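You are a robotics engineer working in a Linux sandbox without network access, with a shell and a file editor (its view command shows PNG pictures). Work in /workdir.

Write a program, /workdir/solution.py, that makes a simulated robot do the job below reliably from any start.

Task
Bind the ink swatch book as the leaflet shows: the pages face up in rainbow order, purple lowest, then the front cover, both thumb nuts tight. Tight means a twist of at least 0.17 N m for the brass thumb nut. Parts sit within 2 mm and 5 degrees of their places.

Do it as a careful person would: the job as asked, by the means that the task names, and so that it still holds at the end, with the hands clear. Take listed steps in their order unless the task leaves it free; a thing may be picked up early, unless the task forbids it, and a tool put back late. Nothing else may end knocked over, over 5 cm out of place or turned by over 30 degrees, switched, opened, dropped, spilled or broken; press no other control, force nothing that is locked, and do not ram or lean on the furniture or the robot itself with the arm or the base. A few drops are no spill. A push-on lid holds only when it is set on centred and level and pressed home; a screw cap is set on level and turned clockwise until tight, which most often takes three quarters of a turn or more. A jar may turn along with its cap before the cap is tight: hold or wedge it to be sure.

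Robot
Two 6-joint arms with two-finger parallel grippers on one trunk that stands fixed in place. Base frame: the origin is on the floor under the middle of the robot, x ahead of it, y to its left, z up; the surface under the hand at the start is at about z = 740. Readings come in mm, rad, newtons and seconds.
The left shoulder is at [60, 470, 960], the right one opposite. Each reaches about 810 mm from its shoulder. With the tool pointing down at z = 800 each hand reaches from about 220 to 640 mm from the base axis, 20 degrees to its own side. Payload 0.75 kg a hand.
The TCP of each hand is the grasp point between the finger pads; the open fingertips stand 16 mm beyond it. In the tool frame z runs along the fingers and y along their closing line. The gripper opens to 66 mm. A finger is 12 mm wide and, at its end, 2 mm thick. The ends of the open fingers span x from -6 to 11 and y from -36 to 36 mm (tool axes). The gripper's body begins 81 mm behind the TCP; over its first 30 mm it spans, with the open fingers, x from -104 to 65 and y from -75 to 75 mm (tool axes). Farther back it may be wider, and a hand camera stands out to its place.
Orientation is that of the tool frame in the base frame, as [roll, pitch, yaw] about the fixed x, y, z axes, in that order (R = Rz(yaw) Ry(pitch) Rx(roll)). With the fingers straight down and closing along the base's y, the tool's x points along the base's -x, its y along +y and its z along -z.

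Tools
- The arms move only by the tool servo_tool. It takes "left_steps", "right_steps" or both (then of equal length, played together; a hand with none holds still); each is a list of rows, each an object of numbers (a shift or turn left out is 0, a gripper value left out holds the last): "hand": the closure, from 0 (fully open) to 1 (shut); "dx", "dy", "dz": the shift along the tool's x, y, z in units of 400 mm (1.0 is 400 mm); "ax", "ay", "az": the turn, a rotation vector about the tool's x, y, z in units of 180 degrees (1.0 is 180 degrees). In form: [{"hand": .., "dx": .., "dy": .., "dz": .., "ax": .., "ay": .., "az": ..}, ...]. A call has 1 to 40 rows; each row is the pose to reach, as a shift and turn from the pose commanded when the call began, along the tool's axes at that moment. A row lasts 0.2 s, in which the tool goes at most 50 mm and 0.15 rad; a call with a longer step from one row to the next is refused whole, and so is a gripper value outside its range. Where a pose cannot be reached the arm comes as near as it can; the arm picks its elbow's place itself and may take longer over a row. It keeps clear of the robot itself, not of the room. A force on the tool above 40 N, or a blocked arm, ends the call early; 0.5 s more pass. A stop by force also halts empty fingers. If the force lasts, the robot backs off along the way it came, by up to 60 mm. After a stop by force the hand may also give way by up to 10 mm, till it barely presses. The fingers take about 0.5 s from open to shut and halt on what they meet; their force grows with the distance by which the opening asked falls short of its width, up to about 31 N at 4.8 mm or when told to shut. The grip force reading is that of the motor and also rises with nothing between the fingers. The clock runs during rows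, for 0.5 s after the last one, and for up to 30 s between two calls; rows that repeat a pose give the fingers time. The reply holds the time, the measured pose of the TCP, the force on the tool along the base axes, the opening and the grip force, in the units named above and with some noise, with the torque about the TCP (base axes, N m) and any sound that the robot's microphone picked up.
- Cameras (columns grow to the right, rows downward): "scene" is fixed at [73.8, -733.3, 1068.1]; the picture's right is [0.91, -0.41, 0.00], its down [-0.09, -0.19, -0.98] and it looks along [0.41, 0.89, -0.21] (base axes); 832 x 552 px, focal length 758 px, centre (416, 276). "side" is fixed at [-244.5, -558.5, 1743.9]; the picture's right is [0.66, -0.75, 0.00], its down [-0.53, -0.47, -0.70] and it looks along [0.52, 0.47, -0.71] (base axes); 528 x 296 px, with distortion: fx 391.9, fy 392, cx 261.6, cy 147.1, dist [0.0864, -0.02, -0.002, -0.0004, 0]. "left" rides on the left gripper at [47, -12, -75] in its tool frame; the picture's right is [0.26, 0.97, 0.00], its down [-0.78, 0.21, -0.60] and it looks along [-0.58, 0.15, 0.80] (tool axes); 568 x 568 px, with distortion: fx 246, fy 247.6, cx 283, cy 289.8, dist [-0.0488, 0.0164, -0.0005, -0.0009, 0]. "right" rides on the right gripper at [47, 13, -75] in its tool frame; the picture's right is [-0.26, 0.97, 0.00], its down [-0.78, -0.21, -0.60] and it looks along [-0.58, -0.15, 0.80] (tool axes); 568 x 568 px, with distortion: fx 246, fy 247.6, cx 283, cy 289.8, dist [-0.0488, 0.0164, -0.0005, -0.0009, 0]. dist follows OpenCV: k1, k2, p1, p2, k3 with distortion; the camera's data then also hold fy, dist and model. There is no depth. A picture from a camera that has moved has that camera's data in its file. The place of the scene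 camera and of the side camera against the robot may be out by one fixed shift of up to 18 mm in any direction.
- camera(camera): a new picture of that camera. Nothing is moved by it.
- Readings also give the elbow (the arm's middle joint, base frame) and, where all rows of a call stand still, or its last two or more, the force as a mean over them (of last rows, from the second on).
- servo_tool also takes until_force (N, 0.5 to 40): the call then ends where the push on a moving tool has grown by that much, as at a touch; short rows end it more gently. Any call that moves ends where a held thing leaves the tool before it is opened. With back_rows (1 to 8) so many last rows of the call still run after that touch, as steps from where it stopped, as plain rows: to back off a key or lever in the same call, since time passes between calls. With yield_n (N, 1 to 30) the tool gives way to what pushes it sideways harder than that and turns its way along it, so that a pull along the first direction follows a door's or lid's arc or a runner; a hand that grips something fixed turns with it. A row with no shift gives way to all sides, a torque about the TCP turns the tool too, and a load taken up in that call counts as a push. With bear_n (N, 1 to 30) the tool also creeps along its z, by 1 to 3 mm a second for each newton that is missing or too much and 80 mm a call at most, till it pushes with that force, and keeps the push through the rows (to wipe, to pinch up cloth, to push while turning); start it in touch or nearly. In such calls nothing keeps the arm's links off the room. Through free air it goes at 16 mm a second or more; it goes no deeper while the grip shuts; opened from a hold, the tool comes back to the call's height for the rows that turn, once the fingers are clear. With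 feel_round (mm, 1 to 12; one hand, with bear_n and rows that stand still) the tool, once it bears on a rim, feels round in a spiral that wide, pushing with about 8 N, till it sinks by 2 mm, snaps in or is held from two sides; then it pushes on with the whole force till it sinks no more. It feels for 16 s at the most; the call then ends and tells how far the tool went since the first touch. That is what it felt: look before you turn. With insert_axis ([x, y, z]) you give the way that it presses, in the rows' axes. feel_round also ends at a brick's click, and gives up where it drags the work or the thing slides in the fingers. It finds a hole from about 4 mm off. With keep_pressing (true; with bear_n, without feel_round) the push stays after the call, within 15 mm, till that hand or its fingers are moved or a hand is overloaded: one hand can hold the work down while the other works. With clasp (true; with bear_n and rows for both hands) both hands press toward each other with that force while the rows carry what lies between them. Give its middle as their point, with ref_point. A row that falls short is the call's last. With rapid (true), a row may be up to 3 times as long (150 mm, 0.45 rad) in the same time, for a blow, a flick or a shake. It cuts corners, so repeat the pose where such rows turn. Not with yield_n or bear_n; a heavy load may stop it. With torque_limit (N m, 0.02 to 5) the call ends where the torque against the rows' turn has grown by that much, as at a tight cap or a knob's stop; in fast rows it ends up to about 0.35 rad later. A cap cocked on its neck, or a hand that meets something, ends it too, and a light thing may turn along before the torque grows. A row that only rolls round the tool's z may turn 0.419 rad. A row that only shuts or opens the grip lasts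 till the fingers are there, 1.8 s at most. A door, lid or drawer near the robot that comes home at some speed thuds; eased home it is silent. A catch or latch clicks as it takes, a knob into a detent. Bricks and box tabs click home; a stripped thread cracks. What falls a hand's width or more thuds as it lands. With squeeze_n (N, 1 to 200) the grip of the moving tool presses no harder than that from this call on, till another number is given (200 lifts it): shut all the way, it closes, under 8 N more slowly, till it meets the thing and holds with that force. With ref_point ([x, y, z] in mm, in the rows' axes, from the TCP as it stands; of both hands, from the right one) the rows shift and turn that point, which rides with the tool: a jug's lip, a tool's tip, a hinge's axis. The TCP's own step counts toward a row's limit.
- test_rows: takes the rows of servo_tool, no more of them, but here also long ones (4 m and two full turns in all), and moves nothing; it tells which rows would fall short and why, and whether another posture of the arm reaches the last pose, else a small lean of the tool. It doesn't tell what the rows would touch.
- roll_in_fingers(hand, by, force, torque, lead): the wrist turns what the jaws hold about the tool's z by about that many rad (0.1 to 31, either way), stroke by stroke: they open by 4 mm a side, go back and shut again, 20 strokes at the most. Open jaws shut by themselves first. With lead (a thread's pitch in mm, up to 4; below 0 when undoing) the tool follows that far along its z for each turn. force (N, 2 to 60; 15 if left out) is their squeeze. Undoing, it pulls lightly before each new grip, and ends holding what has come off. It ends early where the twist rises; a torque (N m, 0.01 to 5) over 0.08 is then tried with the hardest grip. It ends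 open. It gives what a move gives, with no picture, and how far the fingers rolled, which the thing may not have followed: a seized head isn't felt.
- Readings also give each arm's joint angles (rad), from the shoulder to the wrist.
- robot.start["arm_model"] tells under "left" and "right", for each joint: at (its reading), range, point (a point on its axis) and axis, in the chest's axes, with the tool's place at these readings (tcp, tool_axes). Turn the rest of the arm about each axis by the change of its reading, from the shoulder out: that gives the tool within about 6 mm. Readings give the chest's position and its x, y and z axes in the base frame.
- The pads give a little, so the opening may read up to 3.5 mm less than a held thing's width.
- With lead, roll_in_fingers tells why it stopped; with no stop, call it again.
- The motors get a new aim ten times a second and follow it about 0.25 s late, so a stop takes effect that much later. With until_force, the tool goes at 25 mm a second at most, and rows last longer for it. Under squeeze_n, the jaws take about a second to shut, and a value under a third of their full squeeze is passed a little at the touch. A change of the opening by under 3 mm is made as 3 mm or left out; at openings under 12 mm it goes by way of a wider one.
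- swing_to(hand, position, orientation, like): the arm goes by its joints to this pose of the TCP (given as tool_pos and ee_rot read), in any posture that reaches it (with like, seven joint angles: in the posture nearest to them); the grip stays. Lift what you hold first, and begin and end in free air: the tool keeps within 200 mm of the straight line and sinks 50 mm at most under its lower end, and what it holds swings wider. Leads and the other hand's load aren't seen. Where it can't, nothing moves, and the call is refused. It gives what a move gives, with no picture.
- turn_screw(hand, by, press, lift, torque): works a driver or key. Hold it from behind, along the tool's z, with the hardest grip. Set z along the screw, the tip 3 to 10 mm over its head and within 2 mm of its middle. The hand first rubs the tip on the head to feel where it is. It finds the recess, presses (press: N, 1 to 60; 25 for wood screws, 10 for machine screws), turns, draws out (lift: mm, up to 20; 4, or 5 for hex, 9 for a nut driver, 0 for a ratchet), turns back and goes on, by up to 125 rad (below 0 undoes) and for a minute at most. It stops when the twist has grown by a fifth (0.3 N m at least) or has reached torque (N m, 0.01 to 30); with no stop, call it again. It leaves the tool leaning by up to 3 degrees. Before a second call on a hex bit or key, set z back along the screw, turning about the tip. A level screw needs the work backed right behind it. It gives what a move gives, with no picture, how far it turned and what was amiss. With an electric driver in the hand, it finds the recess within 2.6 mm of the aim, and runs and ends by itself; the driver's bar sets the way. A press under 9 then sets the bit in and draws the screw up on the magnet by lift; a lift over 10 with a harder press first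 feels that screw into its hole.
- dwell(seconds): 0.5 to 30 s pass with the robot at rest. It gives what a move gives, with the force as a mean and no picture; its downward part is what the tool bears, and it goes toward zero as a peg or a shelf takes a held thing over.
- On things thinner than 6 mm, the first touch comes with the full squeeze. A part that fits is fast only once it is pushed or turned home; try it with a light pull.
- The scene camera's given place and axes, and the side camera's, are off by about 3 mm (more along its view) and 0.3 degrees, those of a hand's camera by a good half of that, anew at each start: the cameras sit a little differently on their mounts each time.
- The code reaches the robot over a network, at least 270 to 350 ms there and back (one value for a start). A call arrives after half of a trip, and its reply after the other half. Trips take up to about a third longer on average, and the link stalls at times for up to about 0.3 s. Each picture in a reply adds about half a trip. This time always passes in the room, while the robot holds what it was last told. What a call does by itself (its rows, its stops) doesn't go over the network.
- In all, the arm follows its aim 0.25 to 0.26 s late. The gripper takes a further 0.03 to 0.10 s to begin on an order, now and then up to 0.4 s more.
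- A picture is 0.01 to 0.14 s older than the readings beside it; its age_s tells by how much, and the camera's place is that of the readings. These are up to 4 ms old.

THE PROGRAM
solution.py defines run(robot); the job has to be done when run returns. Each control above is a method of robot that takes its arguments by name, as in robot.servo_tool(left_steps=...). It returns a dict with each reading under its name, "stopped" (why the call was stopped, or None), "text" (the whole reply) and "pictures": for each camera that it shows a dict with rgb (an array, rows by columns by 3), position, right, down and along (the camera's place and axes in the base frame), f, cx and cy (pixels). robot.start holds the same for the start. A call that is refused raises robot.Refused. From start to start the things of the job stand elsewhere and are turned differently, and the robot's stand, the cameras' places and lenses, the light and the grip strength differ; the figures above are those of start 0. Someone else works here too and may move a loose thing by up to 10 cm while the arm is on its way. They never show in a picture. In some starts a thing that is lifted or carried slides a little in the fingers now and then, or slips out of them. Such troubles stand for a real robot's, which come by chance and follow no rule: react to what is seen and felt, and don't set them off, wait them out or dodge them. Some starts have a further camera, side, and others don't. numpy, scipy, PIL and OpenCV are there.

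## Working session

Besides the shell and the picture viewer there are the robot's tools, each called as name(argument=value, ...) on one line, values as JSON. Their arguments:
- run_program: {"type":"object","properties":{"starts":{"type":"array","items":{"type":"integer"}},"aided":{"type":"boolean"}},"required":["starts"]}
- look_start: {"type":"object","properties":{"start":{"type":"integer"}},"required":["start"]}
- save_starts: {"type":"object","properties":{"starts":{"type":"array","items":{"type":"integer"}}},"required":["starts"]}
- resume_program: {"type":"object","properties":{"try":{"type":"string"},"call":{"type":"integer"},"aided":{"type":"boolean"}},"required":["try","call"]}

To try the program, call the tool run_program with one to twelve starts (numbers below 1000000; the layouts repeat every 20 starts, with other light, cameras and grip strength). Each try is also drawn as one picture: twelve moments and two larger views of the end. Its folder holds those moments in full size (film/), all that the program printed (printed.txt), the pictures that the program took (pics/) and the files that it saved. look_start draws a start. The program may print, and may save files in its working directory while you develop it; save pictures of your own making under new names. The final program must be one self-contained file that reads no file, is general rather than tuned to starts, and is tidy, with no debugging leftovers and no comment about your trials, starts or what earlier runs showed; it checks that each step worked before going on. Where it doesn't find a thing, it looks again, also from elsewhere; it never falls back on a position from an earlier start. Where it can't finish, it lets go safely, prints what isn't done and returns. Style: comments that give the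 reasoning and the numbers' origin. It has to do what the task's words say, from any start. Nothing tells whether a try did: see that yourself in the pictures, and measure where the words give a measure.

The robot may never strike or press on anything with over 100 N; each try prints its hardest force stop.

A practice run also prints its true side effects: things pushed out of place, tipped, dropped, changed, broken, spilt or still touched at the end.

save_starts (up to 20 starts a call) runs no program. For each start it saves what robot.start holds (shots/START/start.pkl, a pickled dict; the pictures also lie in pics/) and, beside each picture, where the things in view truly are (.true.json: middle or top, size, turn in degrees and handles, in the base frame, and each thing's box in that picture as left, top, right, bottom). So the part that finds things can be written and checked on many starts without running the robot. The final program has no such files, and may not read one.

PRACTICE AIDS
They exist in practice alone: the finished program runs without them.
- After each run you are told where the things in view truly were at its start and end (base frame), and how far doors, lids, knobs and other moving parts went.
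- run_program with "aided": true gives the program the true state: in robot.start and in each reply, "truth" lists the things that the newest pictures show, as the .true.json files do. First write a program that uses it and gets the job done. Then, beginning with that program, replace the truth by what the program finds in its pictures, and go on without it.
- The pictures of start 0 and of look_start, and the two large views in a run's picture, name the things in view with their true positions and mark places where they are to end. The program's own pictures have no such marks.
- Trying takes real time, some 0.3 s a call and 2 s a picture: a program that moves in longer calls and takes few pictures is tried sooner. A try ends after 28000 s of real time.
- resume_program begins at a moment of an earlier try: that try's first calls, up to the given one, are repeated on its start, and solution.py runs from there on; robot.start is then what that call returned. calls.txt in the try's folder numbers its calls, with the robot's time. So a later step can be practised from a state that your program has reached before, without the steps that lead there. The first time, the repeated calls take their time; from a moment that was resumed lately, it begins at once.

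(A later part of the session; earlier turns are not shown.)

```bash
cd /workdir && cat dev/c_job.py && cat dev/z_debug.py && cat dev/x1.py
```

```text
# ------------------------------------------------------------------------------------- the grips
DOWN = pose(R=np.diag([1., -1., -1.]))
NUT_WAIST = -UP * NUT_GRIP_H / 2  # the middle of the knurl


def page_grip(side, along, lean, slant):
    """The tool's pose in a page's frame, pinching its long edges; the rest is narrower than the page.

    The grip's place along the page, its lean about the closing line and a slight slant across the
    page all bring the wrist nearer to the shoulder. The finger ends reach 2.5 mm under the page.
    """
    R = rot((0, slant, 0)) @ rot(UP * side * np.pi / 2) @ DOWN[:3, :3] @ rot((0, -lean, 0))
    depth = THICK + 2.5 + 9 * abs(slant) - TIP_HALF * np.sin(abs(lean))
    return pose((0, along, -depth), R) @ pose(-TIP)


# A lean to the camera's side may be 33 degrees before the gripper's body comes near the parts.
CHOICES = lattice((1, -1), range(-48, 49, 4), np.arange(-15, 34, 3) * DEG, np.array([0, -5, 5]) * DEG)
GRIPS = np.array([page_grip(*choice) for choice in CHOICES])
AWKWARD = ((CHOICES[:, 1:] / (45, 28 * DEG, 5 * DEG)) ** 2).sum(1)


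def nut_grip(arm, top, turn=0., lean=0.):
    """The tool's pose round a nut, on its axis and leaning by at least lean, or as reach needs."""
    waist = top + NUT_WAIST
    T = flat(waist, arm.heading(waist) - turn) @ DOWN @ pose(R=rot((0, -lean, 0)))
    T = T @ pose((-0.5, 0, NUT_GRIP_H / 2 - TIP[2]))
    return arm.leaned(T, waist, T[:3, 1])


def lean_of(T):
    return np.pi - tilt_of(T)


# --------------------------------------------------------------------------------------- the job
CLEAR = 100.  # TCP over the board while travelling: posts 49, fingers and nut 22, the arm's sag 16
SQUEEZE = 12.  # holds a page firmly; a harder pinch levers it out of level
TWIST = 0.28   # well over the 0.17 N m asked, as the reading is uncertain by some hundredths
SEARCH = [(0, 0), (-40, 130), (-40, -130), (-90, 0), (50, 0), (0, 250), (0, -250), (50, 130), (50, -130),
          (-130, 190), (-130, -190), (-160, 60), (-160, -60)]
RETRIES = [(0, 0), (0, 0), (1.3, 0), (-1.3, 0), (0, 1.3), (0, -1.3)]  # aims round the posts


class Job:
    def __init__(self, robot):
        self.arms = [Arm(robot, side) for side in ('left', 'right')]
        self.map = Map(self.arms)
        self.rests = {}        # by name, the mark where each page was found: its rest
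        self.stack = []        # names of the pages on the posts
        self.nuts = []         # where loose nuts were seen
        self.out = set(self.arms)  # arms that are not parked
        self.briefed = set()   # arms that have seen the book from close by
        self.load = None       # (arm, name, its pose in the tool, where it came from)
        for arm in self.arms:
            self.enter(arm, arm.first)

    # What is known
    def board(self):
        tops = [self.map.marks[i][2] for i in self.rests.values()]
        return np.median(tops) - PAGE_TOP if tops else BOARD_Z

    def middle(self):
        if 'book' in self.map.index:
            return self.book()[:3, 3]
        places = ([self.map.marks[i][:3] for i in self.rests.values()]
                  or [arm.first.given[:3, 3] for arm in self.arms])
        return np.r_[(np.min(places, 0) + np.max(places, 0))[:2] / 2, self.board() + BOOK_TOP]

    def book(self, height=0.):
        x, y, _, yaw = self.map.marks[self.map.index['book']]
        return flat((x, y, self.board() + BOOK_TOP + height), yaw)

    def pages(self):
        return {name: self.map.place(name) for name in ORDER if name in self.map.index}

    def nearest_arm(self, point):
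        return min(self.arms, key=lambda arm: norm(arm.shoulder() - point))

    # Looking
    def enter(self, arm, pic, expected=None, book=False):
        """Puts the parts at rest in a picture on the map, and returns their names."""
        camera = arm.camera()
        fits = find_pages(pic, camera, self.board())
        fits.pop(self.load and self.load[1], None)
        if expected and expected[0] not in fits:
            fits[expected[0]] = track_page(pic, inv(camera) @ expected[1], expected[0])
        if book and 'book' in self.map.index:
            fits['book'] = track_book(pic, inv(camera) @ self.book())
        if book and not fits.get('book'):
            fits['book'] = find_book(pic, camera, self.board(), self.middle()[:2])
        fits = {name: fit for name, fit in fits.items() if fit}
        self.map.add(arm, fits)
        for name in fits.keys() - {'book'}:
            rest = self.rests.setdefault(name, self.map.index[name])
            if norm((self.map.mark(rest) - self.map.place(name))[:3, 3]) < 40:  # a better look at it
                self.rests[name] = self.map.index[name]
        return set(fits)

    def view(self, arm, point, distance=120., turn=0.):
        T = flat(point, arm.heading(point) - turn) @ DOWN @ pose((0, 0, -distance))
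        self.travel(arm, arm.leaned(T, point))
        return arm.picture()

    def search(self, what, spots, found):
        """Looks at the given spots and then all over the board, until found(arm, picture)."""
        for turn in (0., 0.9):
            for k in range(-len(spots), len(SEARCH)):
                spot = spots[k] if k < 0 else self.middle() + (*SEARCH[k], 0)
                arm = self.nearest_arm(spot)
                if found(arm, self.view(arm, spot, turn=turn * arm.sense)):
                    return
        raise Trouble(f'{what} is nowhere to be seen')

    def study_book(self, arm):
        """Two close looks from different sides: at the bare posts, or at the page on top."""
        top = self.stack and (self.stack[-1], self.book(THICK * len(self.stack)))
        good = 0
        for turn in (0., 0.8, -0.8, 0.4):
            pic = self.view(arm, self.book()[:3, 3], 85., turn * arm.sense)
            good += (top[0] if top else 'book') in self.enter(arm, pic, top, book=not top)
            if good == 2:
                self.briefed.add(arm)
                return
        raise Trouble('the book cannot be made out')

    # Moving
    def travel(self, arm, T):
        """Goes to a pose by way of the clear height, once the other arm is out of the way."""
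        for other in self.out - {arm}:
            self.park(other)
        self.out.add(arm)
        self.hop(arm, T)

    def hop(self, arm, T):
        def above(T):
            T = raised(T, max(self.board() + CLEAR - T[2, 3], 0))
            return arm.joints(arm.leaned(T, T[:3, 3]))
        arm.move([above(arm.tool()), above(T)] + [arm.joints(T)] * 2)

    def park(self, arm):
        """In front of its own shoulder, well over anything on the table."""
        spot = arm.shoulder() * (1, 0.85, 1) + (280, 0, 0)
        high = raised(arm.tool(), max(self.board() + 170 - arm.tool()[2, 3], 0))
        arm.move([arm.joints(arm.leaned(high, high[:3, 3])),
                  arm.joints(flat(spot, arm.heading(spot)) @ DOWN)])
        self.out.discard(arm)

    def come_down(self, arm, T, tolerance):
        """Approaches a pose next to the work, then sinks the last 4 mm in a straight line."""
        arm.approach(raised(T, 4), tolerance)
        arm.lower(arm.tool()[2, 3] - T[2, 3], until_force=8)

    # Handling any part
    def grasp(self, arm, name, part, T, width):
        """Shuts the fingers at T on a part lying at the pose part, and lifts it."""
        self.come_down(arm, T, 1.)
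        arm.shut(SQUEEZE)
        self.map.forget(name)
        if abs(arm.width - width) > 3.5:
            arm.open()
            raise Trouble(f'the grip on the {name} part reads {arm.width} mm')
        self.load = (arm, name, inv(T) @ part, part)
        self.hop(arm, raised(T, 60))
        self.check_load()

    def check_load(self):
        """Measures how the part sits in the fingers now; returns its pose in the base frame."""
        arm, name, held, source = self.load
        pic = arm.picture()
        if arm.width < 15:
            raise Trouble(f'the {name} part has slipped out')
        guess = inv(arm.mount()) @ held
        fit = track_nut(pic, guess, 4., 3.) if name == 'nut' else track_held_page(pic, guess, name)
        if not fit:
            raise Trouble(f'the {name} part cannot be made out in the fingers')
        held = arm.mount() @ fit.T
        self.load = (arm, name, held, source)
        self.enter(arm, pic)
        return arm.tool() @ held

    def carrying(self, part):
        """The tool pose that puts the held part at this pose, tipped a little if reach needs it."""
        arm, _, held, _ = self.load
        return arm.leaned(part @ inv(held), part[:3, 3])

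    def slide_on(self, height, holes, place):
        """Lowers the held part until the post tips are 4 mm up its holes.

        place() is the pose over the post tips; it is asked anew because each look refines the map.
        A hole catches its post from about 2 mm off. After a miss the aim is shifted by turns.
        """
        arm = self.load[0]
        self.travel(arm, self.carrying(raised(place(), height + 30)))
        for aside in RETRIES:
            aim = pose((*aside, height))
            arm.approach(self.carrying(raised(aim @ place(), 11)))
            self.check_load()
            arm.approach(self.carrying(raised(aim @ place(), 2.5)), 0.55, apply(self.load[2], holes))
            tips = place()[2, 3]
            arm.lower(apply(arm.tool() @ self.load[2], holes)[:, 2].max() - tips + 7)
            if apply(self.check_load(), holes)[:, 2].max() < tips - 3.5:
                return
        raise Trouble(f'the {self.load[1]} part does not go on')

    def put_down(self, part):
        """Lays the held part at a pose, or lets it go where it would not get there level."""
        arm = self.load[0]
        T = self.carrying(raised(part, 1))
        self.travel(arm, raised(T, 40))
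        arm.approach(raised(T, 15))
        self.come_down(arm, raised(T, max(self.board() - lowest_tip(T, arm.width), 0)), 1.)
        self.release()

    def release(self, opening=OPENING):
        arm, self.load = self.load[0], None
        arm.open(opening)

    def recover(self):
        """After a failed step: a part still in the fingers goes back where it came from."""
        if self.load and self.load[0].width > 15:
            try:
                self.put_down(self.load[3])
            except Trouble as trouble:
                print('Could not lay the part back:', trouble)
        self.load = None
        for arm in self.out:
            arm.open()

    def persist(self, step, *args):
        """Repeats a step, which starts from whatever it sees, until it reports its goal reached."""
        for _ in range(8):
            try:
                if step(*args):
                    return
            except Trouble as trouble:
                print('Trying again:', trouble)
                self.recover()
        raise Trouble('it failed again and again')

    # The pages
    def best_grip(self, name, source, target):
        """The handiest grip with which one arm reaches a page at both poses: cost, arm, grip."""
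        cost = AWKWARD + np.array([arm.effort(source @ GRIPS) + arm.effort(target @ GRIPS)
                                   for arm in self.arms])
        if TAB[name] is not None:
            cost[:, np.abs(CHOICES[:, 1] - TAB[name]) < 20] = np.inf
        a, g = np.unravel_index(cost.argmin(), cost.shape)
        return cost[a, g], self.arms[a], GRIPS[g]

    def plan(self, name, page):
        """Arm, grip and, if no arm reaches both page and posts, a free rest to hand it over on."""
        posts = self.book(POST_H + THICK)
        cost, arm, grip = self.best_grip(name, page, posts)
        ways = [(cost, arm, grip, None)]
        for rest in map(self.map.mark, self.rests.values()):
            if all(norm((rest - other)[:3, 3]) > 60 for other in self.pages().values()):
                cost, arm, grip = self.best_grip(name, page, rest)
                ways.append((cost + self.best_grip(name, rest, posts)[0] + 3, arm, grip, rest))
        cost, *way = min(ways, key=lambda way: way[0])
        if cost == np.inf:
            raise Trouble(f'the {name} page is out of reach')
        return way

    def bind(self, name):
        """Brings a page one stage nearer to the stack; True once it is seen lying there."""
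        seat = (name, self.book(THICK * (len(self.stack) + 1)))
        if name not in self.map.index:
            self.search(f'the {name} page', [], lambda arm, pic: name in self.enter(arm, pic))
        page = self.map.place(name)
        # The holes have 0.8 mm of play; a page that is 2.5 mm off is not on the posts.
        if norm(apply(page, HOLES) - apply(seat[1], HOLES)).max() < 2.5:
            self.stack.append(name)
            return True
        arm, grip, rest = self.plan(name, page)
        if rest is None and arm not in self.briefed:
            self.study_book(arm)
            page = self.map.place(name)
        self.travel(arm, raised(page @ grip, 40))
        arm.approach(raised(page @ grip, 22))
        if name not in self.enter(arm, arm.picture(), (name, page)):
            self.map.forget(name)
            return False
        page, planned = self.map.place(name), page
        if norm(apply(page, HOLES) - apply(planned, HOLES)).max() > 12:
            return False
        T = arm.leaned(page @ grip, page[:3, 3])
        floor = min(self.board(), page[2, 3] - THICK)
        self.grasp(arm, name, page, raised(T, max(floor - lowest_tip(T, 2 * HALF_X), 0)), 2 * HALF_X)
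        if rest is not None:
            self.put_down(rest)
            seat = (name, rest)
        else:
            self.slide_on(THICK, HOLES - UP * THICK, lambda: self.book(POST_H))
            # The finger ends would land on the stack before the page does: it drops the last bit.
            room = min(lowest_tip(arm.tool(), arm.width), (arm.tool() @ self.load[2])[2, 3] - THICK)
            arm.lower(room - (seat[1][2, 3] - THICK) - 1.2, until_force=8)
            self.release()
        self.hop(arm, raised(arm.tool(), 50))
        self.enter(arm, arm.picture(), seat)
        return False

    # The nuts
    def post(self, hole, height=POST_H):
        return apply(self.book(height), hole)

    def nut_on(self, arm, hole):
        """How high a nut on this post stands over its seat, or None. It starts 6.5 mm up."""
        seat = self.post(hole, THICK * len(ORDER) + NUT_H)
        pic = arm.picture()
        fit = track_nut(pic, inv(arm.camera()) @ pose(seat + 3.5 * UP), 1.5, 4.)
        return fit and (arm.camera() @ fit.T)[2, 3] - seat[2]

    def spot_nuts(self, arm, pic):
        self.enter(arm, pic)
        found = [(arm.camera() @ fit.T)[:3, 3] for fit in find_nuts(pic, arm.camera(), self.board())]
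        self.nuts = [nut for nut in found if nut[2] < self.board() + NUT_H + 8]
        return self.nuts

    def fetch_nut(self, arm, hole):
        tip = self.post(hole)
        self.search('a loose nut', self.nuts[:1], self.spot_nuts)
        nut = min(self.nuts, key=lambda nut: norm(nut - tip))
        lean = lean_of(nut_grip(arm, tip + NUT_H * UP))
        self.travel(arm, raised(nut_grip(arm, nut, lean=lean), 50))
        arm.approach(raised(nut_grip(arm, nut, lean=lean), 24))
        pic = arm.picture()
        self.enter(arm, pic)
        fit = track_nut(pic, inv(arm.camera()) @ pose(nut))
        self.nuts = [other for other in self.nuts if other is not nut] if fit else [nut]
        if not fit:
            raise Trouble('the nut is no longer where it was')
        nut = (arm.camera() @ fit.T)[:3, 3]
        self.grasp(arm, 'nut', flat(nut, arm.heading(nut)), nut_grip(arm, nut, lean=lean), 2 * NUT_R)
        self.slide_on(NUT_H, [-UP * NUT_H], lambda: flat(self.post(hole), arm.heading(tip)))
        self.release(40.)

    def stroke(self, arm, top):
        """The joint angles of one clockwise stroke round a post, and its first tool pose.

        With the tool on the post's axis this is a roll of the last joint. Where the tool has to
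        lean to get there, it swings round the axis instead, for as far as the lean has to grow by
        3.5 degrees at most, which the pads give way to.
        """
        T = nut_grip(arm, top)
        lean = lean_of(T)
        if lean < 2.5 * DEG:
            q, roll = arm.joints(T), np.eye(6)[5] * arm.sense * 1.45
            return np.array([q - roll, q + roll]), T @ pose(R=rot(UP * -1.45))
        half = np.arccos(lean / (lean + 3.5 * DEG))
        poses = [nut_grip(arm, top, turn) for turn in np.linspace(-half, half, 15)]
        return np.array([arm.joints(T) for T in poses]), poses[0]

    def screw(self, arm, hole):
        """Turns the nut down, 1 mm a turn, in strokes; True once it has taken the full twist."""
        path, first = self.stroke(arm, self.post(hole, THICK * len(ORDER) + NUT_H + 2))
        onward = path[-1] - path[0]
        run_up = PLAY * np.sign(onward) * (np.abs(onward) > 0.03)
        self.travel(arm, raised(first, 45))
        arm.approach(raised(first, 15), onward=onward)
        for _ in range(int(10 * 2 * np.pi / abs(onward[5]))):  # 7 turns are due; 10 are allowed
            if norm((apply(arm.tool(), TIP) - apply(first, TIP)) * (1, 1, 0.4)) > 1.2:
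                arm.approach(first, 0.6, onward=onward)
            arm.shut(SQUEEZE)
            if abs(arm.width - 2 * NUT_R) > 3.5:
                raise Trouble('the nut is not on its post')
            stopped = arm.play(path[1:] + arm.lag, torque_limit=TWIST)
            arm.open(40.)
            if stopped:
                return True
            arm.move([*path[::-1], path[0] - run_up, path[0], path[0]] + arm.lag)
        return False

    def fasten(self, hole):
        """Sets a nut on a post unless one is there, and screws it home; True once it is tight."""
        arm = self.nearest_arm(self.post(hole))
        self.travel(arm, raised(nut_grip(arm, self.post(hole)), 50))
        if self.nut_on(arm, hole) is None:
            self.fetch_nut(arm, hole)
            return False
        tight = self.screw(arm, hole)
        self.hop(arm, raised(arm.tool(), 45))
        height = self.nut_on(arm, hole)
        return tight and height is not None and height < 1.2


def run(robot):
    job = Job(robot)
    left = [f'the {name} page' for name in ORDER[:-1]] + ['the cover', 'one nut', 'the other nut']
    try:
        job.search('the book', [], lambda arm, pic: 'book' in job.enter(arm, pic, book=True))
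        for step, what in [(job.bind, name) for name in ORDER] + [(job.fasten, hole) for hole in HOLES]:
            job.persist(step, what)
            print('Done:', left.pop(0))
    except (Trouble, robot.Refused) as trouble:
        print(f'Giving up on {left[0]}: {trouble}. Not done:', ', '.join(left))
        job.recover()
    for arm in job.arms:
        job.park(arm)


# ---- development logging (not part of the final program)
import pickle, time, traceback
np.set_printoptions(precision=2, suppress=True, linewidth=200)
LOG = []; _f = open('dbg.txt', 'w'); _t = [0.]; _job = []
def dbg(*a): print(f'[{_t[0]:6.1f}]', *a, file=_f, flush=True)
def six(T): return f'{T[:3,3]} yaw {np.degrees(yaw_of(T)):.1f} tilt {np.degrees(rotvec(T @ pose(R=rot(-UP*yaw_of(T)))))[:2]}'
class Spy:
    def __init__(s, robot): s.r = robot; s.start = robot.start; s.Refused = robot.Refused; s.n = 0
    def __getattr__(s, name):
        def call(**k):
            s.n += 1
            try: r = getattr(s.r, name)(**k)
            except Exception as e: dbg('REFUSED', name, e); raise
            _t[0] = r.get('time_s', _t[0]); LOG.append((s.n, name, k, {a: b for a, b in r.items() if a != 'pictures'}))
            extra = [l for l in r['text'].split('\n') if l and not l.startswith(('left', 'right', 'chest', 'time_s', 'picture'))]
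            if name == 'camera': dbg(f'   #{s.n} picture', k['camera'])
            elif r.get('stopped') or extra: dbg(f'   #{s.n}', name, r.get('stopped'), extra)
            return r
        return call
def wrap(cls, name, before=None, after=None):
    f = getattr(cls, name)
    def g(self, *a, **k):
        if before: before(self, *a, **k)
        r = f(self, *a, **k)
        if after: after(self, r, *a, **k)
        return r
    setattr(cls, name, g)
def F(arm): r = LOG[-1][3]; return f"#{LOG[-1][0]} F {r.get(arm.side+'_ft_force')} M {r.get(arm.side+'_moment')} w {arm.width} g {r.get(arm.side+'_grip_force')}"
_n = [0]
wrap(Arm, 'approach', lambda s, *a, **k: _n.__setitem__(0, len(LOG)),
     lambda s, r, T, *a, **k: dbg('  approach', s.side, T[:3,3], 'x', len(LOG)-_n[0], 'miss', gap(s.tool(), T)*[1,1,1,57,57,57], 'lag', s.lag*1e3, F(s)))
wrap(Arm, 'lower', lambda s, *a, **k: setattr(s, '_T', s.tool()), lambda s, r, d, **k: dbg(f'  lower {d:.1f} went', gap(s.tool(), s._T)*[1,1,1,57,57,57], F(s)))
wrap(Arm, 'shut', lambda s, *a, **k: setattr(s, '_T', s.tool()), lambda s, r, *a: dbg('  shut went', gap(s.tool(), s._T)*[1,1,1,57,57,57], F(s)))
wrap(Arm, 'open', lambda s, *a, **k: setattr(s, '_T', s.tool()), lambda s, r, *a: dbg('  open went', gap(s.tool(), s._T)*[1,1,1,57,57,57], F(s)))
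wrap(Arm, 'play', None, lambda s, r, *a, **k: 'torque_limit' in k and dbg('  stroke', r, s.tool()[:3,3], 'q-aim', (s.q-s.aim)*1e3, F(s)))
def _added(s, r, arm, fits):
    dbg('    saw', ' '.join(f"{n}({f.share:.2f},{gap(s.latest[n], s.mark(s.index[n]))[:3].round(1)})" for n, f in fits.items()), '| marks', len(s.marks))
wrap(Map, 'add', None, _added)
wrap(Job, 'check_load', lambda s: setattr(s, '_H', s.load[2]), lambda s, r: dbg('  held', six(r), 'slip', gap(inv(s._H) @ s.load[2], np.eye(4))*[1,1,1,57,57,57]))
wrap(Job, 'bind', lambda s, n: dbg('BIND', n, n in s.map.index and six(s.map.place(n)), 'book', six(s.book())))
wrap(Job, 'fasten', lambda s, h: dbg('FASTEN', h, s.post(h)))
wrap(Job, 'nut_on', None, lambda s, r, *a: dbg('  nut_on', r))
wrap(Job, 'spot_nuts', None, lambda s, r, *a: dbg('  nuts', r))
wrap(Job, 'recover', lambda s: dbg('RECOVER', traceback.format_exc().strip().split('\n')[-1]))
wrap(Job, 'plan', None, lambda s, r, *a: dbg('  plan', r[0].side, CHOICES[np.abs(GRIPS-r[1]).sum((1,2)).argmin()]*[1,1,57.3,57.3], 'relay', r[2] is not None and r[2][:3,3]))
wrap(Job, '__init__', None, lambda s, r, *a: _job.append(s))
from types import SimpleNamespace as NS
def checkpoint(j):
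    ix = j.arms.index
    st = dict(arms=[{k: v for k, v in a.__dict__.items() if k not in ('robot', 'first')} for a in j.arms],
              map={**{k: v for k, v in j.map.__dict__.items() if k != 'arms'},
                   'sightings': [(ix(a), q, {n: (i, NS(T=f.T, cov=f.cov)) for n, (i, f) in e.items()}) for a, q, e in j.map.sightings]},
              job={k: ({ix(a) for a in v} if k in ('out', 'briefed') else v) for k, v in j.__dict__.items() if k not in ('arms', 'map', 'load')})
    n = LOG[-1][0] if LOG else 0
    pickle.dump(st, open(f'state{n}.pkl', 'wb')); dbg('CHECKPOINT', n)
def restore(robot, run, n):
    import glob
    st = pickle.load(open(glob.glob(f'/workdir/runs/{run}_*/state{n}.pkl')[0], 'rb')); j = Job.__new__(Job); j.arms = []; robot.n = n
    for d in st['arms']:
        a = Arm.__new__(Arm); a.__dict__.update(d, robot=robot); j.arms.append(a)
    j.map = Map.__new__(Map); j.map.__dict__.update(st['map'], arms=j.arms)
    j.map.sightings = [(j.arms[a], q, e) for a, q, e in j.map.sightings]
    j.__dict__.update({k: ({j.arms[a] for a in v} if k in ('out', 'briefed') else v) for k, v in st['job'].items()}, load=None)
    _job.append(j); return j
wrap(Job, 'bind', lambda s, n: n in s.map.index and checkpoint(s))
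wrap(Job, 'fasten', lambda s, h: checkpoint(s))
_run = run
def run(robot):
    t0 = time.time()
    try: _run(Spy(robot))
    except Exception: dbg(traceback.format_exc()); raise
    finally:
        j = _job[0]
        for a in j.arms: dbg(a.side, np.degrees(a.error[:6]), a.error[6:9], np.degrees(a.error[9:]))
        dbg('rests', {n: j.map.marks[i][:3].round(1).tolist() for n, i in j.rests.items()})
        dbg('real', time.time()-t0, 'calls', len(LOG))
        pickle.dump(LOG, open('log.pkl', 'wb'))
        for a in j.arms: a.robot = None; a.first = None
def _stop(self, arm, hole): raise SystemExit
def _fasten(self, hole):
    checkpoint(self)
    arm = self.nearest_arm(self.post(hole)); self.fetch_nut(arm, hole); checkpoint(self); return True
Job.fasten = _fasten
```

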